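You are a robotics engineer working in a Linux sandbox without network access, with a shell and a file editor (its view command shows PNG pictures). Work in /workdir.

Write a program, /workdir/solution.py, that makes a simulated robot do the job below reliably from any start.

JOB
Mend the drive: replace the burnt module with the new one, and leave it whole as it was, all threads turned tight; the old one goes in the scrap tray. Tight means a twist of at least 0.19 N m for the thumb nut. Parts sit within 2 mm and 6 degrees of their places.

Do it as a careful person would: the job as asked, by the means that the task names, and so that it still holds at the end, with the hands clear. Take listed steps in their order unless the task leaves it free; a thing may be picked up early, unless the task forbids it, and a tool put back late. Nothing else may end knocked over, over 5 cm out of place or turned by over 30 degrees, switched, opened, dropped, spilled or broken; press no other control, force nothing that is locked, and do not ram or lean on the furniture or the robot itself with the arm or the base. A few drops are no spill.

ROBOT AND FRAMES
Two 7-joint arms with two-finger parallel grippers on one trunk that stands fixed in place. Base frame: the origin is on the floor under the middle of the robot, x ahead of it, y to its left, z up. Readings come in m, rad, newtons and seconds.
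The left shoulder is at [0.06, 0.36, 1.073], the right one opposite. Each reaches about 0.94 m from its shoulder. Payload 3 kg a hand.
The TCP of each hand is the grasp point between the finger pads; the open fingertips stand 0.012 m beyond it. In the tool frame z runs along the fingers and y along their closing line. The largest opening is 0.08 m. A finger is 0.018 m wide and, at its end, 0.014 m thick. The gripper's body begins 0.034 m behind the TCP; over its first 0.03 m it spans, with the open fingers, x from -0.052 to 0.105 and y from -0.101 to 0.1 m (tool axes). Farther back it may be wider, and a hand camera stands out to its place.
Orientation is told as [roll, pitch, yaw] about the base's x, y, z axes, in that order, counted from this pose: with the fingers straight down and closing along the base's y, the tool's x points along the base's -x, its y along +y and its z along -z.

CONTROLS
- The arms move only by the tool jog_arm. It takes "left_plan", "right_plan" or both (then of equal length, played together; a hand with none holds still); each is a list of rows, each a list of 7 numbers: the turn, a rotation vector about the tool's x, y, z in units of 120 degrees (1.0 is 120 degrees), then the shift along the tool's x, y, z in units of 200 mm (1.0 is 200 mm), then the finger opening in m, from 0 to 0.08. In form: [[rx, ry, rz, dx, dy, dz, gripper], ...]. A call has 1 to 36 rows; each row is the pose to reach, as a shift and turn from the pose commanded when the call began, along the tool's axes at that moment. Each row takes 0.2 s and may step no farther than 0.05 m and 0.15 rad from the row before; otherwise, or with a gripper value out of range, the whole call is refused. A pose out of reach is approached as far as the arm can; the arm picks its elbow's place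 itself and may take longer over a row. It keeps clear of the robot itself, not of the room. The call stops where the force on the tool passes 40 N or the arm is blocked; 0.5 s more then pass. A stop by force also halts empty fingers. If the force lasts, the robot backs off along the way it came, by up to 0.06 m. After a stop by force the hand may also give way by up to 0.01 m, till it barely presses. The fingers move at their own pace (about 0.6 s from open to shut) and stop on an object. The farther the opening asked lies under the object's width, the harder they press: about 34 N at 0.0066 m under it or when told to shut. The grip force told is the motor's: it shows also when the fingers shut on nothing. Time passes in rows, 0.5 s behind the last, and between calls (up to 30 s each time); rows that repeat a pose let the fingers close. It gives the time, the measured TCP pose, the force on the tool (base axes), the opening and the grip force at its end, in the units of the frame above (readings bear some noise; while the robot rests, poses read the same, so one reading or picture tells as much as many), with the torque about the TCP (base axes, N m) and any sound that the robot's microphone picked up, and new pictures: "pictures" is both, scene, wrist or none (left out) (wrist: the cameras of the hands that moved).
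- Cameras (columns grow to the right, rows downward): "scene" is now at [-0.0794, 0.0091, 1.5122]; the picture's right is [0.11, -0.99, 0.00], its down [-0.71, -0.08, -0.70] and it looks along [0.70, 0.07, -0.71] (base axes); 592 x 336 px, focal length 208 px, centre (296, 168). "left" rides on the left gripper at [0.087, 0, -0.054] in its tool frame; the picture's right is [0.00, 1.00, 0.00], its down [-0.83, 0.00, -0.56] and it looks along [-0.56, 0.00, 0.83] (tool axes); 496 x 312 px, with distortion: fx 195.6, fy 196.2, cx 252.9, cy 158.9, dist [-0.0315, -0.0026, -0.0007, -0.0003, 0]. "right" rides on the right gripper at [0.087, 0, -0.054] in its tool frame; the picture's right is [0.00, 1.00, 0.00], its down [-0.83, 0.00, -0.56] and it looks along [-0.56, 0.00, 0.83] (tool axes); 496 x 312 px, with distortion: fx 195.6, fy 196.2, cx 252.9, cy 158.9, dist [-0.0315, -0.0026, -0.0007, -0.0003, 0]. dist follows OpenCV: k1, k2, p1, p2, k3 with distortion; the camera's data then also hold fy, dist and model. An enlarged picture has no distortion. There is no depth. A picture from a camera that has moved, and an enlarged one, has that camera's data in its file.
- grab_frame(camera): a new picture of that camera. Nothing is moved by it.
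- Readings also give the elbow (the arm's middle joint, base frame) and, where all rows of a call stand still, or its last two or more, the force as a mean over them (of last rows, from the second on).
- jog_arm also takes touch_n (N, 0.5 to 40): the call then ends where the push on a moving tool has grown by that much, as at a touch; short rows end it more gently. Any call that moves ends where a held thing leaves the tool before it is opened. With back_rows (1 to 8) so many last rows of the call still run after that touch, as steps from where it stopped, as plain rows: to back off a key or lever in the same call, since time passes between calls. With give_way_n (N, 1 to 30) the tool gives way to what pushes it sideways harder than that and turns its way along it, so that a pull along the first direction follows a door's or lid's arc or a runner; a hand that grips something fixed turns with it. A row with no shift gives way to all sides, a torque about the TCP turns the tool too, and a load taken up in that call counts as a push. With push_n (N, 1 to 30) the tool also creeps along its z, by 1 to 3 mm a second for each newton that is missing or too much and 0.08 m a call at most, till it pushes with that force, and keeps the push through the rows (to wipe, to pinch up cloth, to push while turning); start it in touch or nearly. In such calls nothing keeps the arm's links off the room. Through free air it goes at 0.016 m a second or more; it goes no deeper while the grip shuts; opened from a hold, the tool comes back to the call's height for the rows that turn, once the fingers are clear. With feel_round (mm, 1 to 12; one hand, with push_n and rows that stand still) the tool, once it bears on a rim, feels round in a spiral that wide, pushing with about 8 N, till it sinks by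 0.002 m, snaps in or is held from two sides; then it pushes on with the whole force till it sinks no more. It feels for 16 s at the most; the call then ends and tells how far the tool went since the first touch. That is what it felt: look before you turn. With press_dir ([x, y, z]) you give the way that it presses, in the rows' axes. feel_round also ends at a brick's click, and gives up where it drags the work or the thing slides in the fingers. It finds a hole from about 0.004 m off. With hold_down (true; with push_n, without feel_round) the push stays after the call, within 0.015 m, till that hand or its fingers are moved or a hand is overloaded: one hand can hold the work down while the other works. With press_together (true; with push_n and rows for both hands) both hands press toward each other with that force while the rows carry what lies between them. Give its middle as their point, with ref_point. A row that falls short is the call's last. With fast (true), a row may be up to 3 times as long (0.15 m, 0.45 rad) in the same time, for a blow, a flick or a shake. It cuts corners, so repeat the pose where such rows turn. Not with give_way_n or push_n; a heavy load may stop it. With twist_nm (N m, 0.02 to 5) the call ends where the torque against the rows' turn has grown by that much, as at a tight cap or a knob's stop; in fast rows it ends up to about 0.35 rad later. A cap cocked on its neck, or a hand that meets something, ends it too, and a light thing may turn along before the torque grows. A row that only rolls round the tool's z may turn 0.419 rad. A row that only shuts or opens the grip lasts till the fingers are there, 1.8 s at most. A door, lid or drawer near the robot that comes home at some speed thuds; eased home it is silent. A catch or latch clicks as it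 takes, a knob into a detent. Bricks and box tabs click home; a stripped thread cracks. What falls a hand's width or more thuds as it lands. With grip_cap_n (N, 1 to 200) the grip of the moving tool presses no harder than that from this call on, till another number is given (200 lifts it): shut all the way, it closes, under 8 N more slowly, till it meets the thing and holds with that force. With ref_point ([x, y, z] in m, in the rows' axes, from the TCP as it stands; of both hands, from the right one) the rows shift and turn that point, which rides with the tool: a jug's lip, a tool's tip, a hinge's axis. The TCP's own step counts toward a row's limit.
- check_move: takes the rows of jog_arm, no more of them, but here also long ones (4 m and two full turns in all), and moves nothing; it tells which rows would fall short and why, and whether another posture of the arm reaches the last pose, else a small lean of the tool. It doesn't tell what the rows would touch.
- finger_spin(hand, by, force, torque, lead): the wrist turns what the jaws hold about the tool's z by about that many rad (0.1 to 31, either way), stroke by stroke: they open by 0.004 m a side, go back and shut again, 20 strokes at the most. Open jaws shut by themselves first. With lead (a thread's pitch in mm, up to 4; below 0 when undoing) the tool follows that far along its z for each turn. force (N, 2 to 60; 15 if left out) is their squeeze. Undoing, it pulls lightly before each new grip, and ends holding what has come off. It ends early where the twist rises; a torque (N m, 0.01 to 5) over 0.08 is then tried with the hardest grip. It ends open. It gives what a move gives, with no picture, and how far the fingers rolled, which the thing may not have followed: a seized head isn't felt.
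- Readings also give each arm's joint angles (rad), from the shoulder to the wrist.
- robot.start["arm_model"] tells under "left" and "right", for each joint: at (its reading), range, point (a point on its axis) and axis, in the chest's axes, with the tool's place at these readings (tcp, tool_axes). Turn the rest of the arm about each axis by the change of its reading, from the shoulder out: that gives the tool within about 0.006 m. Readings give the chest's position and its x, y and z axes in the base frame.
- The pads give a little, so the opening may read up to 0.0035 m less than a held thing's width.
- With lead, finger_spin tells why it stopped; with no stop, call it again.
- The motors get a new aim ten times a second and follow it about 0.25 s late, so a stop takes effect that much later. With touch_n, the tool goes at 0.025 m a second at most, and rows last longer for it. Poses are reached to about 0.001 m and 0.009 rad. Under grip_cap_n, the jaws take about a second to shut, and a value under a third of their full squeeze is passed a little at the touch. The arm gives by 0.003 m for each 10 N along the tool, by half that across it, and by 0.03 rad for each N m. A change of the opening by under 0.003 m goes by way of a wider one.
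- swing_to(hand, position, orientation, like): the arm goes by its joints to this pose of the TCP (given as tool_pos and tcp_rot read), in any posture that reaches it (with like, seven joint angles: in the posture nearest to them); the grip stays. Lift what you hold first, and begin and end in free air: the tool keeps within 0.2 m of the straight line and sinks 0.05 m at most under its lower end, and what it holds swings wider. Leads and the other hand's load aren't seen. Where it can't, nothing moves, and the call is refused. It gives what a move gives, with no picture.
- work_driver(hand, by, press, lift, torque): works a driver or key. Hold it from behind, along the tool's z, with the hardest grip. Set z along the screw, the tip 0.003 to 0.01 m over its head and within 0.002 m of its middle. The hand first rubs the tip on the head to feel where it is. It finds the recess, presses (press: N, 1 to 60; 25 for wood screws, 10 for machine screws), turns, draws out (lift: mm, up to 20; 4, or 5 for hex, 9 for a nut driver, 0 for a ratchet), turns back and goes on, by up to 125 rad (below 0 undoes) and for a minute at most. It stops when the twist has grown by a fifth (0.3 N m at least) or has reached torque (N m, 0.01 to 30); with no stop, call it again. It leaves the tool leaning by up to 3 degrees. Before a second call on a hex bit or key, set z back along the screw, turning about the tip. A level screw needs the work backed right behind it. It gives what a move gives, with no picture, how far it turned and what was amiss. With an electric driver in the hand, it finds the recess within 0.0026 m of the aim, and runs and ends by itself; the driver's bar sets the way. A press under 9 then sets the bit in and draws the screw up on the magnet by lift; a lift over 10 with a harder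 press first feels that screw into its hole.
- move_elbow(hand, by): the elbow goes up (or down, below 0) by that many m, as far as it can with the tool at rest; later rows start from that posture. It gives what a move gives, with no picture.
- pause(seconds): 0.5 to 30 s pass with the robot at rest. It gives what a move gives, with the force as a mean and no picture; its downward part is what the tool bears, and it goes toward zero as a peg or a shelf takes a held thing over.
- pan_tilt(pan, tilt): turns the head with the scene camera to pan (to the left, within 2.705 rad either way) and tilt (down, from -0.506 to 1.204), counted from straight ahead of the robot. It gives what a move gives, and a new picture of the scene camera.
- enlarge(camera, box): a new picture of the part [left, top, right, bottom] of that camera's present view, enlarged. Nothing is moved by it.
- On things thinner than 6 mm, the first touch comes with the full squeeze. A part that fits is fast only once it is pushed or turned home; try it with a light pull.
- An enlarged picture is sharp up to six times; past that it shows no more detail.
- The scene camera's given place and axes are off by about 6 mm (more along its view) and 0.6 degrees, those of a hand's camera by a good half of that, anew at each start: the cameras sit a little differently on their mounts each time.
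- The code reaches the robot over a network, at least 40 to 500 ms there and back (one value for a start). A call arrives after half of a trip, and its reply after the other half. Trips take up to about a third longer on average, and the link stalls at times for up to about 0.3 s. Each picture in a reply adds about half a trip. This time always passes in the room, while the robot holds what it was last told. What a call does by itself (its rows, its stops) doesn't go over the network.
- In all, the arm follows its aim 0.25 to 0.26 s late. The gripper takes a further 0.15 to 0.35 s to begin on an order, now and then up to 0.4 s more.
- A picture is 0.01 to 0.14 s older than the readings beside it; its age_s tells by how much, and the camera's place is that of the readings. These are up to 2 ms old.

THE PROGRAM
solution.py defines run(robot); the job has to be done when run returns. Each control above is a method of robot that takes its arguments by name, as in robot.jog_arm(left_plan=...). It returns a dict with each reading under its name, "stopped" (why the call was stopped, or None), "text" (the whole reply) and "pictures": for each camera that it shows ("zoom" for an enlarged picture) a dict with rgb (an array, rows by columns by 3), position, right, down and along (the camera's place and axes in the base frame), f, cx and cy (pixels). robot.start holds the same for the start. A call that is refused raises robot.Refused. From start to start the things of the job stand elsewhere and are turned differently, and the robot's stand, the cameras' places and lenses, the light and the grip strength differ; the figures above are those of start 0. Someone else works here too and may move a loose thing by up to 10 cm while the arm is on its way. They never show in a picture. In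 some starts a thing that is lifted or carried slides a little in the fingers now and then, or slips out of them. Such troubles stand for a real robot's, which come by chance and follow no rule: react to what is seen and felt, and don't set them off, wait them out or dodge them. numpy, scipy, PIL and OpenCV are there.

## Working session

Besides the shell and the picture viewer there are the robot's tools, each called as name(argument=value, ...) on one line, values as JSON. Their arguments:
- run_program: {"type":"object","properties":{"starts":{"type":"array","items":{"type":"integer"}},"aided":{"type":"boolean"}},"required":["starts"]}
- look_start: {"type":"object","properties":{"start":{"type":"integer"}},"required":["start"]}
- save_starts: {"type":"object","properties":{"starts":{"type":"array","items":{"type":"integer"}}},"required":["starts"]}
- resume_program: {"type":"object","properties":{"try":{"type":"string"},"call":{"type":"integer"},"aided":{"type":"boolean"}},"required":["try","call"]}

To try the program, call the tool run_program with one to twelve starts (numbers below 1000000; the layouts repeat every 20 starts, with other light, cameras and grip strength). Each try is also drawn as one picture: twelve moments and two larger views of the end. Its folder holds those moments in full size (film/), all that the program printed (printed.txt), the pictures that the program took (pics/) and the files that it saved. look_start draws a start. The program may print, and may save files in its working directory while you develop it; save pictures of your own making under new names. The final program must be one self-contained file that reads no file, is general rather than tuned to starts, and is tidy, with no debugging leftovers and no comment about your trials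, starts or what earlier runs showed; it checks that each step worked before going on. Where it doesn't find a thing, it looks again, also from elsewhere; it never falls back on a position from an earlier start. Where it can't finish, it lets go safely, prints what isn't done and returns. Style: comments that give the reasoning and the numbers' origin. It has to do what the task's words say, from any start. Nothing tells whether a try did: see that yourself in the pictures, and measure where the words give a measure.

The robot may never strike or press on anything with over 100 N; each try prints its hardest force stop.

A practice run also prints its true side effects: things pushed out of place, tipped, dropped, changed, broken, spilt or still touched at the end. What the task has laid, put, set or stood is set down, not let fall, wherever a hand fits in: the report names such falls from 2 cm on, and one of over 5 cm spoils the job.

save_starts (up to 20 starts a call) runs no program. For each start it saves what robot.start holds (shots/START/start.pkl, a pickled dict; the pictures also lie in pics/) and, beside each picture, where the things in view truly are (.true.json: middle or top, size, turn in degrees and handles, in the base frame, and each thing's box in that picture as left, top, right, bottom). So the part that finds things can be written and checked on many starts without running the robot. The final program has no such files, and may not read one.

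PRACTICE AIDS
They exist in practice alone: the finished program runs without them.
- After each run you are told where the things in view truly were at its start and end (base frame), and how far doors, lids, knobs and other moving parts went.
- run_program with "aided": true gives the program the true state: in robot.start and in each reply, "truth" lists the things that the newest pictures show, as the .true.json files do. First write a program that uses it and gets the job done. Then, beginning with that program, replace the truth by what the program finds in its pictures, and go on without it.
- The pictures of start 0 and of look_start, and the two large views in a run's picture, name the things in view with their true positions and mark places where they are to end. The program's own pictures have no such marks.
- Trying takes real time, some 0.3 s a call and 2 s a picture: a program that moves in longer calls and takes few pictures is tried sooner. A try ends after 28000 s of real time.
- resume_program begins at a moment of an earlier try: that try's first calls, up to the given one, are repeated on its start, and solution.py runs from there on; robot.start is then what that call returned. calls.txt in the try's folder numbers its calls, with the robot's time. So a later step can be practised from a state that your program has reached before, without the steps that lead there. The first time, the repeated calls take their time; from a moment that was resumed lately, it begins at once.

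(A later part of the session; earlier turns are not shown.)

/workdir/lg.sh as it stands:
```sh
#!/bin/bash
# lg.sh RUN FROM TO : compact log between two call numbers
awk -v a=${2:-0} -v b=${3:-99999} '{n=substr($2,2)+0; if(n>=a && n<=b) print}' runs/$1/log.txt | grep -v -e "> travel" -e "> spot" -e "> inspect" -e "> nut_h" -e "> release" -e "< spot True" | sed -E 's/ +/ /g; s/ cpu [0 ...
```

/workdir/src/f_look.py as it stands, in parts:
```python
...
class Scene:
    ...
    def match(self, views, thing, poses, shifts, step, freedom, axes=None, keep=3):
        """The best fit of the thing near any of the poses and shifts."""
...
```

```bash
cd /workdir; cat > tw.sh <<'E'
#!/bin/bash
# tw.sh RUNPREFIX : troubles, turns and twists
for r in runs/$1*; do echo "== $r"; awk '/TROUBLE|< turns|SWEEP|PRINT/ {print substr($0,1,420)} /> wring/ {w=1; printf "  wring:"} w && /jog/ { if ($0 ~ /rz0.(12|05)/) {match($0,/Tz [-0-9.]+/); t=substr($0,RSTART+3,RLENGTH-3); match($0,/gap [0-9.]+/); printf " %s", t; g=substr($0,RSTART,RLENGTH)} else {w=0; print " " g} }' $r/log.txt | sed -E 's/ +/ /g'; done
E
chmod +x tw.sh; ./tw.sh 036
```

```text
== runs/036_start0
 519.6 #278 < turns 0.75
 604.4 #324 < turns 5.96
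 636.5 #342 < turns 0.751
 712.9 #381 < turns 5.447
 wring: 0.15 0.17 0.2 0.23 0.35 0.42 0.31 0.42 0.43 gap 23.5
 wring: 0.14 0.16 0.14 0.24 0.22 0.22 0.22 0.22 0.26 0.29 0.35 0.36 0.31 0.4 0.39 0.47 gap 23.8
 786.4 #445 PRINT The drive is mended, both nuts are tight and the burnt module lies in the scrap tray.
 816.8 #471 SWEEP undo second nut -0.006:-0.17/7/23.3/0@91 -0.013:-0.37/6/23.3/0@92 -0.019:-0.50/8/23.3/0@93 -0.025:-0.41/6/23.9/0@95 -0.032:-0.42/6/23.9/0@97 -0.038:-0.46/5/24.0/0@99 -0.045:-0.38/5/24.0/0@101 -0.051:-0.34/5/24.0/0@103 -0.057:-0.38/6/24.0/0@106 -0.064:-0.34/7/24.0/0@108 -0.070:-0.24/8/24.0/0@110 -0.076:-0.32/8/23.5/0@112 -0.083:-0.25/6/23.8/0@115
 819.9 #474 SWEEP yaws undo [([0.811, 0.125, 0.83], 115.0, 0), ([0.757, 0.077, 0.83], 52.0, 0)] drive [([0.784, 0.101, 0.787], -138.0)]
== runs/036_start11
 424.9 #220 !! TROUBLE the fan slipped out of the fingers
 424.9 #220 PRINT Trying again, as the fan slipped out of the fingers.
 614.6 #318 < turns 0.751
 693.0 #358 < turns 5.96
 732.0 #384 < turns 0.751
 808.2 #422 < turns 5.961
 wring: 0.05 0.04 0.04 0.02 0.12 0.18 0.23 0.23 0.29 0.28 0.24 0.39 0.44 0.36 0.37 0.56 gap 23.6
 839.5 #448 !! TROUBLE the arm was stopped: the pose is out of reach
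 839.5 #448 PRINT Trying again, as the arm was stopped: the pose is out of reach.
 843.4 #451 !! TROUBLE the arm was stopped: the pose is out of reach
 843.4 #451 PRINT Trying again, as the arm was stopped: the pose is out of reach.
 847.2 #454 !! TROUBLE the arm was stopped: the pose is out of reach
 847.2 #454 PRINT Trying again, as the arm was stopped: the pose is out of reach.
 851.3 #457 !! TROUBLE the arm was stopped: the pose is out of reach
 851.3 #457 PRINT Trying again, as the arm was stopped: the pose is out of reach.
 855.2 #460 !! TROUBLE the arm was stopped: the pose is out of reach
 855.2 #460 PRINT Trying again, as the arm was stopped: the pose is out of reach.
 859.4 #463 !! TROUBLE the arm was stopped: the pose is out of reach
 859.4 #463 PRINT Trying again, as the arm was stopped: the pose is out of reach.
 863.5 #466 !! TROUBLE the arm was stopped: the pose is out of reach
 863.5 #466 PRINT Trying again, as the arm was stopped: the pose is out of reach.
 867.8 #469 !! TROUBLE the arm was stopped: the pose is out of reach
 867.8 #469 PRINT Stopped, as the arm was stopped: the pose is out of reach. Not done: tighten the first nut; slide the drive back; check the drive
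 909.3 #498 SWEEP undo second nut -0.006:-0.27/7/23.6/0@-56 -0.013:-0.32/9/23.6/0@-55 -0.019:-0.40/8/23.6/0@-54 -0.025:-0.40/8/23.6/0@-51 -0.032:-0.25/7/23.6/0@-49 -0.038:-0.32/8/23.6/0@-47 -0.045:-0.18/7/23.6/0@-45 -0.051:-0.24/7/23.6/0@-42 -0.057:-0.14/7/23.6/0@-40 -0.064:-0.27/8/23.6/0@-38 -0.070:-0.23/8/23.6/0@-35 -0.076:-0.17/8/23.6/0@-33 -0.083:-0.21/8/23.6/0@-31
 912.1 #501 SWEEP yaws undo [([0.629, 0.086, 0.83], -30.0, 0), ([0.562, 0.061, 0.83], -175.0, 0)] drive [([0.595, 0.073, 0.787], -160.0)]
== runs/036_start15
 604.3 #281 < turns 0.75
 710.1 #330 < turns 5.646
 766.7 #358 < turns 0.75
 849.0 #393 < turns 5.637
 wring: 0.07 0.07 0.08 0.05 0.08 0.14 0.11 0.09 0.11 0.18 0.16 0.11 0.1 0.13 0.14 0.2 0.21 0.17 0.23 0.25 0.29 0.6 gap 23.7
 891.2 #424 !! TROUBLE the arm was stopped: the pose is out of reach
 891.2 #424 PRINT Trying again, as the arm was stopped: the pose is out of reach.
 899.7 #429 !! TROUBLE the arm was stopped: the pose is out of reach
 899.7 #429 PRINT Trying again, as the arm was stopped: the pose is out of reach.
 909.7 #434 !! TROUBLE the arm was stopped: the pose is out of reach
 909.7 #434 PRINT Trying again, as the arm was stopped: the pose is out of reach.
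 916.1 #437 !! TROUBLE the arm was stopped: the pose is out of reach
 916.1 #437 PRINT Trying again, as the arm was stopped: the pose is out of reach.
 921.0 #440 !! TROUBLE the arm was stopped: the pose is out of reach
 921.0 #440 PRINT Trying again, as the arm was stopped: the pose is out of reach.
 926.0 #443 !! TROUBLE the arm was stopped: the pose is out of reach
 926.0 #443 PRINT Trying again, as the arm was stopped: the pose is out of reach.
 930.9 #446 !! TROUBLE the arm was stopped: the pose is out of reach
 930.9 #446 PRINT Trying again, as the arm was stopped: the pose is out of reach.
 935.4 #449 !! TROUBLE the arm was stopped: the pose is out of reach
 935.4 #449 PRINT Stopped, as the arm was stopped: the pose is out of reach. Not done: tighten the first nut; slide the drive back; check the drive
 988.5 #480 SWEEP undo second nut -0.006:-0.09/8/23.4/0@125 -0.013:-0.16/6/23.7/0@127 -0.019:-0.13/10/23.7/0@128 -0.025:-0.12/10/23.7/0@131 -0.032:-0.16/8/23.7/0@133 -0.038:-0.13/7/23.7/0@135 -0.045:-0.13/7/23.7/0@137 -0.051:-0.20/7/23.7/0@139 -0.057:-0.05/9/23.7/0@141 -0.064:-0.15/10/23.7/0@144 -0.070:-0.17/7/23.7/0@146 -0.076:-0.03/9/23.7/0@148 -0.083:-0.02/9/23.7/0@150
 991.9 #483 SWEEP yaws undo [([0.608, 0.027, 0.83], 151.0, 0), ([0.547, -0.012, 0.83], -131.0, 0)] drive [([0.577, 0.008, 0.787], -147.0)]
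== runs/036_start9
 312.9 #131 !! TROUBLE the heat sink slipped out of the fingers
 312.9 #131 PRINT Trying again, as the heat sink slipped out of the fingers.
 442.7 #184 !! TROUBLE the new module slipped out of the fingers
 442.7 #184 PRINT Trying again, as the new module slipped out of the fingers.
 663.5 #320 < turns 0.751
 745.2 #364 < turns 5.936
 782.2 #388 < turns 0.75
 851.5 #423 < turns 5.96
 wring: 0.02 0.04 0.02 0.05 0.06 0.13 0.14 0.28 0.32 0.24 0.26 0.43 0.33 0.36 0.41 0.41 0.54 gap 23.5
 wring: 0.09 0.15 0.21 0.23 0.13 0.19 0.13 0.31 0.37 0.41 0.41 0.39 0.37 0.3 0.42 0.55 gap 23.5
 911.8 #480 PRINT The drive is mended, both nuts are tight and the burnt module lies in the scrap tray.
 942.9 #506 SWEEP undo second nut -0.006:-0.14/9/23.3/0@76 -0.013:-0.26/8/23.3/0@77 -0.019:-0.51/10/23.8/0@77 -0.025:-0.46/9/24.0/0@77 -0.032:-0.42/8/23.9/0@78 -0.038:-0.38/6/24.4/0@78 -0.045:-0.41/5/24.6/0@78 -0.051:-0.39/5/24.7/0@79 -0.057:-0.33/6/24.7/0@79 -0.064:-0.25/5/24.7/0@79 -0.070:-0.25/5/24.9/0@79 -0.076:-0.30/5/24.9/0@80 -0.083:-0.16/5/24.9/0@80
 946.2 #509 SWEEP yaws undo [([0.728, 0.101, 0.83], 80.0, 0), ([0.665, 0.067, 0.83], 180.0, 0)] drive [([0.696, 0.084, 0.787], -151.0)]
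```

```bash
cd /workdir; ./lg.sh 036_start11 418 456 | cut -c1-170
```

```text
801.6 #418 jog n1 rz-0.00 d [-1. 0.6 0.2] g35.0 -> [629. 84.7 839.6] j7 0.26 gap 34.9 F [-0.9, 0.3, 0.3] Tz 0.0 
802.8 #419 jog n1 rz0.00 d [0. 0. 0.] g20.5 -> [629.3 84.8 839.5] j7 0.26 gap 23.8 F [0.8, -0.3, -0.9] Tz -0.01 
805.0 #420 jog n8 rz3.26 d [0. 0. 0.5] g20.5 {'twist_nm': 0.12} -> [628.5 86.1 838.9] j7 -2.98 gap 23.8 F [-4.2, 3.9, 0.1] Tz 0.01 
808.2 #421 jog n9 rz-3.14 d [-0. -0. -0.] g35.0 -> [629. 86. 838.8] j7 0.15 gap 34.7 F [-0.3, 0.6, 0.0] Tz -0.03 
808.2 #422 match m142_422_drive 0.63 n1259 e15.1 (595.2 72.8 740.0 y-160.0 t0.0) ERR [0.2 -0.2 0.] y0.0 tilt 0
808.2 #422 match m143_422_second_nut 0.59 n90 e3.7 (629.3 85.2 822.9 y-137.5 t0.3) ERR [0.3 -0.8 0.4] y-12.5 tilt 0
808.2 #422 < nut_height -0.00010192632546046632 (629.2 85.1 822.9 y123.2 t0.0) ERR [0.2 -0.9 0.4] y-21.8 tilt 0
808.2 #422 < turns 5.961
808.2 #422 > tighten second nut
810.9 #423 jog n1 rz0.00 d [0. 0. 0.] g20.5 -> [628.9 85.8 838.9] j7 0.14 gap 23.9 F [-3.6, 1.0, 0.6] Tz -0.01 
811.9 #424 jog n1 rz0.00 d [0. 0. 0.] g0.0 -> [628.9 85.8 838.9] j7 0.14 gap 23.4 F [-0.7, 0.1, 0.1] Tz 0.02 
812.8 #425 jog n1 rz0.00 d [0. 0. 4.5] g0.0 -> [628.9 85.8 838.9] j7 0.14 gap 23.4 F [-5.1, 2.3, 8.2] Tz 0.0 
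812.8 #425 > wring
813.6 #426 jog n1 rz0.05 d [0. 0. 0.] g0.0 -> [628.9 85.8 838.9] j7 0.10 gap 23.4 F [-5.6, 2.7, 8.9] Tz 0.05 
814.4 #427 jog n1 rz0.12 d [0. 0. 0.] g0.0 -> [629. 85.8 838.9] j7 -0.02 gap 23.4 F [-5.4, 3.2, 9.1] Tz 0.04 
815.2 #428 jog n1 rz0.12 d [0. 0. 0.] g0.0 -> [629. 85.8 838.9] j7 -0.13 gap 23.4 F [-2.9, 0.7, 9.3] Tz 0.04 
816.0 #429 jog n1 rz0.12 d [0. 0. 0.] g0.0 -> [629.1 85.9 838.9] j7 -0.26 gap 23.4 F [-4.7, 1.7, 7.9] Tz 0.02 
816.8 #430 jog n1 rz0.12 d [0. 0. 0.] g0.0 -> [629.1 85.8 838.9] j7 -0.38 gap 23.4 F [-2.6, 2.5, 8.8] Tz 0.12 
817.7 #431 jog n1 rz0.12 d [0. 0. 0.] g0.0 -> [629.1 85.8 838.9] j7 -0.49 gap 23.4 F [-5.7, 2.7, 8.3] Tz 0.18 
818.6 #432 jog n1 rz0.12 d [0. 0. 0.] g0.0 -> [629.2 85.7 838.9] j7 -0.61 gap 23.4 F [-5.6, 2.5, 8.2] Tz 0.23 
819.5 #433 jog n1 rz0.05 d [0. 0. 0.] g0.0 -> [629.2 85.7 838.9] j7 -0.66 gap 23.4 F [-2.6, 1.9, 7.2] Tz 0.23 
820.3 #434 jog n1 rz0.05 d [0. 0. 0.] g0.0 -> [629.2 85.7 838.8] j7 -0.71 gap 23.4 F [-5.0, 2.0, 8.4] Tz 0.29 
821.1 #435 jog n1 rz0.05 d [0. 0. 0.] g0.0 -> [629.2 85.6 838.8] j7 -0.76 gap 23.4 F [-5.4, 3.5, 10.5] Tz 0.28 
821.9 #436 jog n1 rz0.05 d [0. 0. 0.] g0.0 -> [629.2 85.6 838.8] j7 -0.81 gap 23.4 F [-5.4, 2.5, 9.8] Tz 0.24 
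822.9 #437 jog n1 rz0.05 d [0. 0. 0.] g0.0 -> [629.2 85.6 838.7] j7 -0.85 gap 23.4 F [-4.1, 3.1, 9.7] Tz 0.39 
823.7 #438 jog n1 rz0.05 d [0. 0. 0.] g0.0 -> [629.2 85.6 838.7] j7 -0.90 gap 23.4 F [-4.1, 2.0, 9.1] Tz 0.44 
824.5 #439 jog n1 rz0.05 d [0. 0. 0.] g0.0 -> [629.2 85.6 838.6] j7 -0.95 gap 23.4 F [-2.7, 0.1, 8.5] Tz 0.36 
825.3 #440 jog n1 rz0.05 d [0. 0. 0.] g0.0 -> [629.2 85.6 838.6] j7 -1.00 gap 23.6 F [-2.6, 1.9, 8.3] Tz 0.37 
826.1 #441 jog n1 rz0.05 d [0. 0. 0.] g0.0 -> [629.2 85.6 838.6] j7 -1.05 gap 23.6 F [-2.1, 1.8, 8.2] Tz 0.56 
826.9 #442 jog n1 rz0.00 d [-0. -0. -4.5] g0.0 -> [629.3 85.6 838.6] j7 -1.05 gap 23.6 F [-2.7, 0.0, 1.2] Tz 0.28 
829.0 #443 jog n1 rz0.00 d [0. 0. 0.] g35.0 -> [629.4 85.6 838.6] j7 -1.05 gap 35.4 F [0.4, 0.0, 0.3] Tz 0.04 
830.4 #444 jog n4 rz0.00 d [-0.1 -0.1 -30.] g35.0 -> [628.9 85.5 869.4] j7 -1.07 gap 35.4 F [-0.2, 0.2, 0.8] Tz 0.01 
830.4 #444 > tighten first nut
830.4 #444 > straddle first nut
835.8 #445 jog n24 rz2.80 d [-60.1 -39.4 -9.3] g60.0 -> [563.1 61.1 877.7] j7 -3.65 gap 60.4 F [0.8, 1.1, -0.2] Tz -0.01 
836.8 #446 jog n1 rz0.06 d [1. 1.4 -1.2] g60.0 -> [563.2 61.1 877.5] j7 -3.64 gap 60.4 F [-0.6, 0.7, 0.3] Tz -0.01 
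836.8 #447 match m144_447_drive 0.64 n1294 e15.8 (595.6 73.3 740.0 y-159.7 t0.0) ERR [0.6 0.3 0.] y0.3 tilt 0
836.8 #447 match m145_447_first_nut 0.61 n88 e3.9 (561.8 61.0 822.5 y-137.2 t0.3) ERR [-0.2 -0.1 -0.] y-7.2 tilt 0
836.8 #447 < nut_height -0.0005388483872827976 (561.8 61.0 822.5 y118.4 t0.0) ERR [-0.2 -0. -0.] y-21.6 tilt 0
839.5 #448 jog n1 rz0.06 d [0.1 1.5 23.3] g38.0 -> [563.3 61.9 876.5] j7 -3.64 gap 38.5 F [0.5, 1.0, -1.0] Tz 0.02 
839.5 #448 !! TROUBLE the arm was stopped: the pose is out of reach
839.5 #448 PRINT Trying again, as the arm was stopped: the pose is out of reach.
839.5 #448 > recover
840.7 #449 jog n1 rz0.00 d [0. 0. 0.] g48.5 -> [563.3 61.9 876.5] j7 -3.64 gap 48.4 F [-0.3, 0.5, 0.2] Tz -0.02 
842.1 #450 jog n4 rz-0.00 d [0. -0.1 -30.] g48.5 -> [564.5 61.9 906.2] j7 -3.65 gap 48.4 F [-0.4, -0.1, -0.6] Tz -0.05 
842.1 #450 > tighten first nut
842.1 #450 > straddle first nut
843.4 #451 jog n2 rz0.06 d [1.5 2.5 27.7] g60.0 -> [564.2 61.8 905.2] j7 -3.65 gap 60.5 F [-1.1, 0.2, -0.5] Tz 0.0 
843.4 #451 !! TROUBLE the arm was stopped: the pose is out of reach
843.4 #451 PRINT Trying again, as the arm was stopped: the pose is out of reach.
843.4 #451 > recover
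844.4 #452 jog n1 rz0.00 d [0. 0. 0.] g70.5 -> [564.2 61.8 905.2] j7 -3.65 gap 70.4 F [-0.2, -0.1, 0.0] Tz -0.02 
845.8 #453 jog n4 rz-0.00 d [0. -0.1 -30.] g70.5 -> [564.5 61.1 935.] j7 -3.65 gap 70.4 F [0.4, 0.3, 0.3] Tz 0.02 
845.8 #453 > tighten first nut
845.8 #453 > straddle first nut
847.2 #454 jog n3 rz0.06 d [0.7 2.7 56.5] g60.0 -> [561. 60.9 915.4] j7 -3.64 gap 60.5 F [-0.3, -0.1, 0.5] Tz 0.02 
847.2 #454 !! TROUBLE the arm was stopped: the pose is out of reach
847.2 #454 PRINT Trying again, as the arm was stopped: the pose is out of reach.
847.2 #454 > recover
848.5 #455 jog n1 rz0.00 d [0. 0. 0.] g70.5 -> [561. 60.9 915.4] j7 -3.64 gap 70.3 F [1.1, 0.3, -0.5] Tz 0.01 
849.9 #456 jog n4 rz-0.00 d [0. -0.1 -30.] g70.5 -> [562.2 60.7 946.4] j7 -3.64 gap 70.3 F [0.0, 0.3, -0.5] Tz 0.0 
849.9 #456 > tighten first nut
849.9 #456 > straddle first nut
```

```bash
cd /workdir; ./lg.sh 036_start15 318 331 | cut -c1-200; echo ...; ./lg.sh 036_start15 384 430 | cut -c1-200; echo; ./lg.sh 036_start0 372 384 | cut -c1-200
```

```text
685.1 #318 jog n1 rz0.00 d [0. 0. 0.] g20.5 -> [547.3 -12.9 840.2] j7 -0.53 gap 23.7 F [-2.3, 1.9, 1.1] Tz -0.01 
688.2 #319 jog n12 rz4.71 d [0. 0. 0.7] g20.5 {'twist_nm': 0.12} -> [546.7 -12.5 839.7] j7 -3.65 gap 23.7 F [-3.1, -0.7, -0.1] Tz 0.03 
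691.7 #320 jog n9 rz-3.14 d [-0. -0. -0.] g35.0 -> [547.7 -11.5 839.8] j7 -0.52 gap 34.8 F [-0.6, 0.0, 0.6] Tz 0.02 
691.7 #321 match m096_321_drive 0.69 n1141 e16.4 (577.5 7.1 740.0 y-148.3 t0.0) ERR [-0.5 1.1 0.] y-0.3 tilt 0
691.7 #321 match m097_321_first_nut 0.68 n90 e4.6 (546.8 -11.9 823.6 y-125.8 t0.3) ERR [-0.2 0.1 0.1] y5.2 tilt 0
691.7 #321 < nut_height 0.000619753858012051 (546.9 -11.9 823.6 y71.5 t0.0) ERR [-0.1 0.1 0.1] y22.5 tilt 0
694.8 #322 jog n1 rz0.00 d [-1.2 -0.3 0.] g35.0 -> [546.9 -12.3 838.9] j7 -0.52 gap 34.8 F [0.3, -0.3, -0.4] Tz 0.0 
696.4 #323 jog n1 rz0.00 d [0. 0. 0.] g20.5 -> [546.8 -12.5 839.2] j7 -0.52 gap 23.8 F [-0.1, 1.0, 1.1] Tz -0.03 
699.5 #324 jog n12 rz4.71 d [0. 0. 0.7] g20.5 {'twist_nm': 0.12} -> [546.6 -12.7 838.7] j7 -3.65 gap 23.8 F [-1.6, 3.5, -0.6] Tz -0.02 
702.5 #325 jog n9 rz-3.14 d [-0. -0. -0.] g35.0 -> [547.3 -13.2 839.2] j7 -0.51 gap 34.7 F [-0.7, 0.7, 0.0] Tz 0.04 
702.5 #326 match m098_326_drive 0.69 n1107 e16.4 (577.1 6.6 740.0 y-148.2 t0.0) ERR [0.1 0.6 0.] y-0.2 tilt 0
702.5 #326 match m099_326_first_nut 0.69 n88 e4.6 (546.6 -12.3 823.2 y-125.7 t0.3) ERR [-0.5 0.6 0.7] y5.3 tilt 0
702.5 #326 < nut_height 0.00020533300496028417 (546.6 -12.3 823.2 y71.8 t0.0) ERR [-0.4 0.7 0.7] y-22.2 tilt 0
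705.8 #327 jog n1 rz0.00 d [0. 0. 0.] g20.5 -> [546.7 -13.3 839.2] j7 -0.52 gap 23.6 F [-0.3, -0.4, -0.6] Tz 0.07 
707.8 #328 jog n9 rz3.57 d [0. 0. 0.6] g20.5 {'twist_nm': 0.12} -> [546.6 -13.2 838.9] j7 -2.10 gap 23.6 F [-0.1, 0.6, 0.3] Tz -0.01 STOP stopped in row 5 (left hand): the torque grew by the
710.1 #329 jog n5 rz-1.57 d [-0. -0. -0.] g35.0 -> [546.8 -13. 839.7] j7 -0.52 gap 34.4 F [-0.4, -0.1, -0.6] Tz -0.01 
710.1 #330 match m100_330_drive 0.64 n1128 e14.6 (577.3 6.2 740.0 y-148.1 t0.0) ERR [0.3 0.2 0.] y-0.1 tilt 0
710.1 #330 match m101_330_first_nut 0.67 n87 e4.4 (546.7 -12.6 823.2 y-125.5 t0.4) ERR [-0.3 0.4 0.7] y6.5 tilt 0
710.1 #330 < nut_height 0.00022215078875098548 (546.8 -12.6 823.2 y160.7 t0.0) ERR [-0.2 0.4 0.7] y-22.3 tilt 0
710.1 #330 < turns 5.646
710.1 #330 > screw_on second nut
710.1 #330 > start_nut second nut
710.1 #330 > pick second nut
715.2 #331 jog n11 rz-0.53 d [137.5 114.4 36.] g80.0 -> [700.3 80.1 803.7] j7 -0.39 gap 80.1 F [0.5, -0.2, 0.1] Tz -0.04 
...
829.8 #384 jog n11 rz-3.93 d [-0. -0. -0.] g35.0 -> [607.8 26.9 839.5] j7 0.28 gap 34.8 F [0.0, 0.0, -0.3] Tz -0.03 
829.8 #385 match m120_385_drive 0.60 n1258 e14.4 (577.2 7.6 740.0 y-147.0 t0.0) ERR [0.2 -0.4 0.] y0.0 tilt 0
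829.8 #385 match m121_385_second_nut 0.64 n84 e4.0 (607.5 27.3 824.1 y-124.5 t0.2) ERR [0.5 0.3 -0.4] y-2.5 tilt 0
829.8 #385 < nut_height 0.0010542275648848243 (607.4 27.2 824.1 y80.3 t0.0) ERR [0.4 0.2 -0.4] y22.3 tilt 0
833.2 #386 jog n1 rz0.00 d [0. 0. 0.] g20.5 -> [607.6 26.9 839.7] j7 0.27 gap 23.8 F [-0.1, -0.5, 0.3] Tz 0.0 
837.6 #387 jog n12 rz4.71 d [0. 0. 0.7] g20.5 {'twist_nm': 0.12} -> [607.7 27.3 839.] j7 -3.64 gap 23.8 F [-0.6, 3.1, 0.8] Tz -0.04 
841.0 #388 jog n11 rz-3.93 d [-0. -0. -0.] g35.0 -> [607.5 27. 839.8] j7 0.29 gap 34.6 F [-0.4, -0.2, -0.8] Tz -0.04 
841.0 #389 match m122_389_drive 0.64 n1254 e15.7 (577.3 7.4 740.0 y-147.1 t0.0) ERR [0.3 -0.6 0.] y-0.1 tilt 0
841.0 #389 match m123_389_second_nut 0.62 n90 e4.0 (607.7 27.1 823.5 y-124.5 t0.3) ERR [-0.3 0.1 -0.] y-2.5 tilt 0
841.0 #389 < nut_height 0.0004552377878330738 (607.6 27.0 823.5 y80.3 t0.0) ERR [-0.4 0. -0.] y22.3 tilt 0
844.3 #390 jog n1 rz0.00 d [0. 0. 0.] g20.5 -> [607.6 27. 840.] j7 0.28 gap 23.6 F [0.9, 0.2, 0.9] Tz 0.01 
847.1 #391 jog n9 rz3.28 d [0. 0. 0.5] g20.5 {'twist_nm': 0.12} -> [607.4 27. 839.8] j7 -0.97 gap 23.6 F [-0.5, -0.3, 0.9] Tz 0.06 STOP stopped in row 4 (left hand): the torque grew by the a
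849.0 #392 jog n3 rz-0.79 d [-0. -0. -0.] g35.0 -> [607.4 26.9 838.9] j7 -0.18 gap 34.8 F [-0.7, -0.7, 1.2] Tz -0.03 
849.0 #393 match m124_393_drive 0.67 n1093 e15.7 (577.3 7.7 740.0 y-147.1 t0.0) ERR [0.3 -0.3 0.] y-0.1 tilt 0
849.0 #393 match m125_393_second_nut 0.65 n88 e4.3 (607.6 27.4 823.3 y-124.6 t0.3) ERR [-0.3 0.4 -0.2] y-20.6 tilt 0
849.0 #393 < nut_height 0.0003177129419379421 (607.6 27.3 823.3 y-126.3 t0.0) ERR [-0.4 0.3 -0.2] y-22.3 tilt 0
849.0 #393 < turns 5.637
849.0 #393 > tighten second nut
852.4 #394 jog n1 rz0.00 d [0. 0. 0.] g20.5 -> [607.5 27. 839.] j7 -0.19 gap 23.7 F [-0.2, -0.7, 0.4] Tz -0.04 
854.0 #395 jog n1 rz0.00 d [0. 0. 0.] g0.0 -> [607.5 27. 839.] j7 -0.19 gap 23.4 F [0.0, 0.4, 0.3] Tz -0.04 
855.1 #396 jog n1 rz0.00 d [0. 0. 4.5] g0.0 -> [607.5 27. 839.] j7 -0.19 gap 23.4 F [-2.2, 2.2, 9.1] Tz -0.04 
855.1 #396 > wring
856.2 #397 jog n1 rz0.05 d [0. 0. 0.] g0.0 -> [607.5 27. 839.] j7 -0.24 gap 23.4 F [-1.9, 2.2, 8.3] Tz 0.07 
857.3 #398 jog n1 rz0.12 d [0. 0. 0.] g0.0 -> [607.5 27. 838.9] j7 -0.36 gap 23.4 F [-1.4, 2.0, 7.9] Tz 0.07 
858.5 #399 jog n1 rz0.12 d [0. 0. 0.] g0.0 -> [607.5 27.1 838.9] j7 -0.48 gap 23.4 F [0.3, -1.4, 6.9] Tz 0.08 
859.6 #400 jog n1 rz0.12 d [0. 0. 0.] g0.0 -> [607.5 27.1 838.9] j7 -0.59 gap 23.4 F [-1.3, 1.5, 8.1] Tz 0.05 
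860.7 #401 jog n1 rz0.12 d [0. 0. 0.] g0.0 -> [607.5 27.1 838.9] j7 -0.72 gap 23.4 F [-2.0, 2.2, 8.3] Tz 0.08 
861.8 #402 jog n1 rz0.12 d [0. 0. 0.] g0.0 -> [607.5 27.1 838.9] j7 -0.84 gap 23.4 F [-2.1, 3.2, 7.6] Tz 0.14 
862.9 #403 jog n1 rz0.12 d [0. 0. 0.] g0.0 -> [607.5 27.1 838.8] j7 -0.96 gap 23.4 F [-1.9, 1.6, 6.6] Tz 0.11 
864.0 #404 jog n1 rz0.12 d [0. 0. 0.] g0.0 -> [607.5 27. 838.8] j7 -1.08 gap 23.4 F [-1.6, 3.4, 5.8] Tz 0.09 
865.1 #405 jog n1 rz0.12 d [0. 0. 0.] g0.0 -> [607.5 27. 838.8] j7 -1.20 gap 23.4 F [-1.2, 1.5, 6.0] Tz 0.11 
866.6 #406 jog n1 rz0.12 d [0. 0. 0.] g0.0 -> [607.5 27.1 838.8] j7 -1.31 gap 23.4 F [-0.4, 0.7, 6.1] Tz 0.18 
867.7 #407 jog n1 rz0.12 d [0. 0. 0.] g0.0 -> [607.5 27. 838.7] j7 -1.43 gap 23.4 F [-2.3, 1.7, 6.9] Tz 0.16 
868.8 #408 jog n1 rz0.12 d [0. 0. 0.] g0.0 -> [607.5 27. 838.7] j7 -1.55 gap 23.4 F [-1.8, 0.8, 6.5] Tz 0.11 
869.9 #409 jog n1 rz0.12 d [0. 0. 0.] g0.0 -> [607.5 27. 838.7] j7 -1.67 gap 23.4 F [-0.5, 0.3, 7.1] Tz 0.1 
871.0 #410 jog n1 rz0.12 d [0. 0. 0.] g0.0 -> [607.5 27. 838.7] j7 -1.79 gap 23.4 F [-2.9, 4.9, 7.5] Tz 0.13 
872.2 #411 jog n1 rz0.12 d [0. 0. 0.] g0.0 -> [607.5 27. 838.7] j7 -1.91 gap 23.4 F [-1.4, 0.9, 7.3] Tz 0.14 
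873.3 #412 jog n1 rz0.12 d [0. 0. 0.] g0.0 -> [607.5 27. 838.6] j7 -2.03 gap 23.4 F [-2.2, 3.8, 6.2] Tz 0.2 
874.4 #413 jog n1 rz0.12 d [0. 0. 0.] g0.0 -> [607.5 27. 838.6] j7 -2.15 gap 23.4 F [-2.6, 0.9, 6.2] Tz 0.21 
875.5 #414 jog n1 rz0.12 d [0. 0. 0.] g0.0 -> [607.5 27. 838.6] j7 -2.27 gap 23.4 F [1.4, -0.9, 6.5] Tz 0.17 
876.7 #415 jog n1 rz0.12 d [0. 0. 0.] g0.0 -> [607.5 27. 838.5] j7 -2.38 gap 23.4 F [0.5, 0.4, 6.5] Tz 0.23 
877.7 #416 jog n1 rz0.05 d [0. 0. 0.] g0.0 -> [607.5 27.1 838.5] j7 -2.44 gap 23.4 F [1.2, -0.5, 4.8] Tz 0.25 
878.8 #417 jog n1 rz0.05 d [0. 0. 0.] g0.0 -> [607.4 27.1 838.4] j7 -2.49 gap 23.4 F [1.8, -1.4, 4.8] Tz 0.29 
879.9 #418 jog n1 rz0.05 d [0. 0. 0.] g0.0 -> [607.5 27. 838.4] j7 -2.52 gap 23.7 F [-1.9, 1.5, 6.3] Tz 0.6 
881.1 #419 jog n1 rz0.00 d [-0. -0. -4.5] g0.0 -> [607.5 27. 838.4] j7 -2.53 gap 23.7 F [-0.9, -2.1, 0.4] Tz 0.33 
882.6 #420 jog n1 rz0.00 d [0. 0. 0.] g35.0 -> [607.7 27. 839.4] j7 -2.55 gap 34.4 F [0.2, 0.0, 0.0] Tz 0.02 
884.3 #421 jog n4 rz0.00 d [0.2 -0.1 -30.] g35.0 -> [607.9 27. 869.1] j7 -2.55 gap 34.4 F [-0.9, 0.0, -0.3] Tz 0.01 
884.3 #421 > tighten first nut
884.3 #421 > straddle first nut
887.6 #422 jog n12 rz1.25 d [-25.4 67.4 -10.6] g60.0 -> [547.8 -11. 880.1] j7 -3.64 gap 59.5 F [0.9, 0.2, -0.3] Tz 0.0 
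887.6 #423 match m126_423_drive 0.66 n1284 e16.4 (577.7 8.1 740.0 y-147.3 t0.0) ERR [0.7 0.1 0.] y-0.3 tilt 0
887.6 #423 match m127_423_first_nut 0.74 n88 e5.1 (547.2 -11.3 822.5 y-124.7 t0.4) ERR [0.2 0.7 -0.] y6.3 tilt 0
887.6 #423 < nut_height -0.0005060954090519987 (547.4 -11.3 822.5 y161.6 t0.0) ERR [0.4 0.7 -0.] y-22.4 tilt 0
891.2 #424 jog n1 rz0.01 d [0.5 0.2 25.8] g38.0 -> [548.8 -10.2 871.3] j7 -3.65 gap 37.6 F [0.1, -0.3, 0.3] Tz 0.0 
891.2 #424 !! TROUBLE the arm was stopped: the pose is out of reach
891.2 #424 PRINT Trying again, as the arm was stopped: the pose is out of reach.
891.2 #424 > recover
892.7 #425 jog n1 rz0.00 d [0. 0. 0.] g47.6 -> [548.8 -10.5 871.3] j7 -3.65 gap 47.7 F [-0.3, 0.3, 0.1] Tz -0.01 
894.5 #426 jog n4 rz-0.00 d [0. 0.1 -30.] g47.6 -> [548.6 -9. 900.8] j7 -3.65 gap 47.7 F [-0.7, -0.3, -0.6] Tz -0.01 
894.5 #426 > tighten first nut
894.5 #426 > straddle first nut
896.1 #427 jog n2 rz0.01 d [2.5 0.4 22.3] g60.0 -> [547.2 -11.5 887.] j7 -3.64 gap 59.5 F [-0.2, 0.1, 0.4] Tz -0.01 
896.1 #428 match m128_428_drive 0.68 n1282 e17.1 (577.7 8.0 740.0 y-147.3 t0.0) ERR [0.7 -0. 0.] y-0.3 tilt 0
896.1 #428 match m129_428_first_nut 0.73 n88 e5.0 (547.3 -11.4 822.3 y-124.7 t0.4) ERR [0.2 0.6 -0.2] y6.3 tilt 0
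896.1 #428 < nut_height -0.000656567182747092 (547.4 -11.5 822.3 y161.6 t0.0) ERR [0.4 0.5 -0.2] y-22.4 tilt 0
899.7 #429 jog n1 rz0.01 d [0.2 -0.3 32.8] g38.0 -> [548.3 -9.6 875.6] j7 -3.64 gap 37.7 F [0.0, 0.6, -0.4] Tz 0.05 
899.7 #429 !! TROUBLE the arm was stopped: the pose is out of reach
899.7 #429 PRINT Trying again, as the arm was stopped: the pose is out of reach.
899.7 #429 > recover
901.0 #430 jog n1 rz0.00 d [0. 0. 0.] g47.7 -> [548.3 -9.6 875.6] j7 -3.64 gap 47.6 F [1.2, -0.2, -0.2] Tz 0.01 

699.1 #372 jog n1 rz-0.00 d [-0.3 0.7 -0.3] g35.0 -> [796. 127.7 839.5] j7 1.80 gap 34.7 F [-0.2, 0.1, -0.9] Tz -0.01 
700.1 #373 jog n1 rz0.00 d [0. 0. 0.] g20.5 -> [796.3 127.8 839.7] j7 1.80 gap 23.9 F [1.2, -1.3, 0.1] Tz 0.03 
703.1 #374 jog n12 rz4.71 d [0. 0. 0.7] g20.5 {'twist_nm': 0.12} -> [797.3 128.6 839.1] j7 -2.81 gap 23.9 F [3.0, -0.8, -1.0] Tz -0.02 
707.1 #375 jog n13 rz-4.71 d [-0. -0. -0.] g35.0 -> [796.6 128.5 840.1] j7 1.80 gap 34.7 F [0.3, -0.8, 0.0] Tz 0.0 
707.1 #376 match m121_376_drive 0.63 n1115 e14.4 (769.7 104.6 740.0 y-138.1 t0.0) ERR [-0.3 -0.4 0.] y-0.1 tilt 0
707.1 #376 match m122_376_second_nut 0.65 n86 e4.2 (796.6 128.6 823.2 y-115.6 t0.6) ERR [-0.4 -0.4 0.7] y16.4 tilt 0
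707.1 #376 < nut_height 0.00019013301908243907 (796.4 128.7 823.2 y160.7 t0.0) ERR [-0.6 -0.3 0.7] y-22.3 tilt 0
709.3 #377 jog n1 rz0.00 d [-0.1 0.4 1.] g35.0 -> [796.6 128.4 838.4] j7 1.79 gap 34.7 F [-0.5, 0.0, 0.2] Tz -0.04 
710.5 #378 jog n1 rz0.00 d [0. 0. 0.] g20.5 -> [796.6 128.2 838.7] j7 1.79 gap 23.5 F [-0.8, 0.3, 1.7] Tz 0.0 
711.5 #379 jog n9 rz3.41 d [0. 0. 0.5] g20.5 {'twist_nm': 0.12} -> [796.5 128.2 838.7] j7 1.59 gap 23.5 F [-1.0, -1.4, -0.6] Tz 0.11 STOP stopped in row 2 (left hand): the torque grew by the
712.9 #380 jog n2 rz0.00 d [0. 0. 0.] g35.0 -> [796.4 128.2 838.7] j7 1.59 gap 34.9 F [-0.3, 0.2, 0.6] Tz 0.06 
712.9 #381 match m123_381_drive 0.68 n959 e14.8 (769.4 104.8 740.0 y-138.1 t0.0) ERR [-0.6 -0.2 0.] y-0.1 tilt 0
712.9 #381 match m124_381_second_nut 0.61 n86 e3.8 (796.1 128.9 823.2 y-115.5 t0.4) ERR [-0.8 -0.1 0.7] y-17.5 tilt 0
712.9 #381 < nut_height 0.00016434099141804381 (796.0 129.0 823.2 y59.6 t0.0) ERR [-1. -0. 0.7] y-22.4 tilt 0
712.9 #381 < turns 5.447
712.9 #381 > tighten second nut
715.6 #382 jog n1 rz0.00 d [0. 0. 0.] g20.5 -> [796.5 128.2 838.7] j7 1.59 gap 23.9 F [0.0, 1.7, 1.0] Tz -0.01 
716.4 #383 jog n1 rz0.00 d [0. 0. 0.] g0.0 -> [796.5 128.2 838.7] j7 1.59 gap 23.5 F [-0.5, 0.8, 0.7] Tz -0.03 
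717.2 #384 jog n1 rz0.00 d [0. 0. 4.5] g0.0 -> [796.5 128.2 838.7] j7 1.59 gap 23.5 F [-1.6, 1.5, 6.4] Tz 0.05 
717.2 #384 > wring
```

```bash
cd /workdir; ls; wc -l src/*.py; cat build.sh; cat src/a_geom.py src/d_hand.py
```

```text
__pycache__
build.sh
dev
ed.py
lg.sh
mont.py
old
pics
runs
shots
solution.py
src
start0
tab.py
tw.sh
v
   87 src/a_geom.py
  218 src/b_shapes.py
  235 src/c_eye.py
  116 src/d_hand.py
  188 src/e_bench.py
  332 src/f_look.py
  644 src/g_job.py
 1820 total
#!/bin/bash
# build.sh [extra files]: joins the sources into solution.py
cd /workdir; cat src/*.py "$@" > solution.py; python -m py_compile solution.py && wc -l solution.py
"""Mend the motor drive with the left arm.

Order of work: both thumb nuts off, guard, fan and heat sink lifted from the studs and set aside,
the burnt module into the scrap tray, the new one into the socket, the stack back on, both nuts tight.

Everything is found by fitting the things' edges to pictures of the hand's camera. That camera is first
calibrated on the drive, since it sits some mm off its told place and the holes leave only 0.5 mm.
"""
from collections import namedtuple
from functools import lru_cache

import cv2
import numpy as np
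from scipy.spatial.transform import Rotation

MM = 0.001
DEG = np.pi / 180
UP = np.array([0.0, 0.0, 1.0])
BENCH = 0.740  # height of the mat, as the fingertips touch it


# ---------------------------------------------------------------- frames (4 x 4 matrices)

def frame(position=(0, 0, 0), axes=None):
    pose = np.eye(4)
    pose[:3, 3] = position
    if axes is not None:
        pose[:3, :3] = axes
    return pose


def turn(rotvec):
    return frame(axes=Rotation.from_rotvec(rotvec).as_matrix())


def standing(position, yaw):
    return frame(position) @ turn(UP * yaw)


def raised(pose, by):
    return frame(UP * by) @ pose


def carry(pose, points):
    return np.asarray(points) @ pose[:3, :3].T + pose[:3, 3]


def inv(pose):
    return frame(-pose[:3, :3].T @ pose[:3, 3], pose[:3, :3].T)


def rotvec_of(pose):
    return Rotation.from_matrix(pose[:3, :3]).as_rotvec()


def yaw_of(pose):
    """The heading, taken from the y axis so that it also holds for a leaning tool."""
    return np.arctan2(-pose[0, 1], pose[1, 1])


def tilt_of(pose):
    return np.arccos(np.clip(pose[2, 2], -1, 1))


def wrap(angle, period=2 * np.pi):
    return (angle + period / 2) % period - period / 2


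def length(vectors):
    return np.linalg.norm(vectors, axis=-1)


def apart(first, second):
    """Distance and angle between two poses."""
    return length(first[:3, 3] - second[:3, 3]), length(rotvec_of(inv(first) @ second))


def grid(xs, ys, zs):
    return np.stack(np.meshgrid(xs, ys, zs, indexing="ij"), -1).reshape(-1, 3)


def spread(reach, step):
    """Even steps from -reach to reach, with zero among them."""
    count = int(round(reach / step))
    return np.arange(-count, count + 1) * step


# ---------------------------------------------------------------- the hand

WIDE = 0.08
SHOULDER = np.array([0.06, 0.36])
REACH = 0.78  # with the fingers down the left arm is stretched at 0.805 m from its shoulder
WRIST_MIDDLE = -0.75  # the last joint runs from -3.65 to 2.08 rad
WRIST_PLAY = 2.35  # a stroke from -3.1 to 1.6 rad is six of the nut's eight flats
FINGERS_DOWN = turn((0, np.pi, 0))


class Trouble(Exception):
    """A step went wrong; it may be tried again."""


def tool(position, yaw, lean=0.0, slope=0.0):
    """A tool pose with the fingers down. The camera trails the heading; lean tips the hand towards it.

    slope is that of the closing line.
    """
    return standing(position, yaw) @ turn((slope, 0, 0)) @ FINGERS_DOWN @ turn((0, -lean, 0))


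def backed(pose, back, up):
    """The tool pose drawn back, level, to its camera's side, and raised."""
    yaw = yaw_of(pose)
    return frame((-back * np.cos(yaw), -back * np.sin(yaw), up)) @ pose


def bearing(position):
    """The heading at which the last joint reads zero; it was read off the arm at several places."""
    return np.arctan2(position[1] - SHOULDER[1], position[0] - SHOULDER[0]) - 0.06


def wrist_of(pose):
    return WRIST_MIDDLE + wrap(yaw_of(pose) - bearing(pose[:3, 3]) - WRIST_MIDDLE)


def stretch_of(pose):
    """How far out from the shoulder the wrist is, some 0.2 m behind the TCP."""
    return length(carry(pose, (0, 0, -0.2))[:2] - SHOULDER)


def within_reach(position):
    out = np.array(position[:2]) - SHOULDER
    return np.array([*(SHOULDER + out * min(1, REACH / length(out))), position[2]])


class Hand:
    """One arm's moves and readings."""

    def __init__(self, robot, side):
        self.robot, self.side, self.opening = robot, side, WIDE
        self.read(robot.start)

    def read(self, reply):
        axes = Rotation.from_euler("xyz", reply[self.side + "_tcp_rot"]).as_matrix()
        self.pose = frame(reply[self.side + "_tool_pos"], axes) @ FINGERS_DOWN
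        self.gap = reply[self.side + "_finger_gap"]
        self.wrist = reply[self.side + "_joint angles"][6]
        self.twist = reply[self.side + "_torque"][2]  # what a nut sets against being tightened

    def play(self, rows, **options):
        """Run rows of (turn in rad, shift in m, opening). Returns why they were stopped, if so."""
        plan = [[float(value) for value in (*np.divide(spin, 120 * DEG), *np.divide(shift, 0.2), opening)]
                for spin, shift, opening in rows]
        reply = self.robot.jog_arm(**{self.side + "_plan": plan}, **options)
        self.read(reply)
        self.opening = rows[-1][2]
        return reply["stopped"]

    def way(self, path, step, angle):
        """Poses from the present one (left out) through those of the path, at most step and angle apart."""
        poses, wrist = [], self.wrist - WRIST_MIDDLE
        for start, end in zip((self.pose, *path), path):
            swing = wrap(yaw_of(end) - yaw_of(start))
            wrist += swing + bearing(start[:3, 3]) - bearing(end[:3, 3])
            if abs(swing) > 0.5:  # the long way round, if the last joint's range asks for it
                swing, wrist = swing + wrap(wrist) - wrist, wrap(wrist)
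            first, last = (turn(-UP * yaw_of(pose)) @ frame(axes=pose[:3, :3]) for pose in (start, end))
            tip, shift = rotvec_of(inv(first) @ last), end[:3, 3] - start[:3, 3]
            count = int(np.ceil(max(length(shift) / step, np.hypot(swing, length(tip)) / angle, 1)))
            poses += [standing(start[:3, 3] + share * shift, yaw_of(start) + share * swing) @ first @ turn(share * tip)
                      for share in np.arange(1, count + 1) / count]
        return poses

    def move(self, *path, opening=None, step=0.04, **options):
        """Go through the poses, counting from the measured pose. Returns why it was stopped, if so."""
        opening = self.opening if opening is None else opening
        poses = self.way(path, step, 0.12)
        while poses:
            rows = []
            while poses and len(rows) < 36 and (not rows or length(rows[-1][0]) < 2.8):
                aim = poses.pop(0)
                ahead = inv(self.pose) @ aim
                rows.append((rotvec_of(ahead), ahead[:3, 3], opening))
            stopped = self.play(rows, **options)
            distance, angle = apart(self.pose, aim)
            if stopped or distance > 0.009 or angle > 0.1:
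                return stopped or "the pose is out of reach"
            poses = poses and self.way(poses[:1], step, 0.12) + poses[1:]
        return None

    def grip(self, opening, **options):
        return self.play([((0, 0, 0), (0, 0, 0), opening)], **options)

    def advance(self, way):
        """Along the fingers, counted from the commanded pose: against something firm that makes a push."""
        return self.play([((0, 0, 0), UP * way, self.opening)])

    def roll(self, angle, opening, pitch=0.0, step=0.41, **options):
        """Set the fingers, then roll about them (clockwise from above), following a thread of that pitch."""
        count = max(1, int(np.ceil(abs(angle) / step)))
        angles = np.linspace(0, angle, count + 1)[0 if opening != self.opening else 1:]
        return self.play([(UP * part, UP * part * pitch / (2 * np.pi), opening) for part in angles], **options)
```

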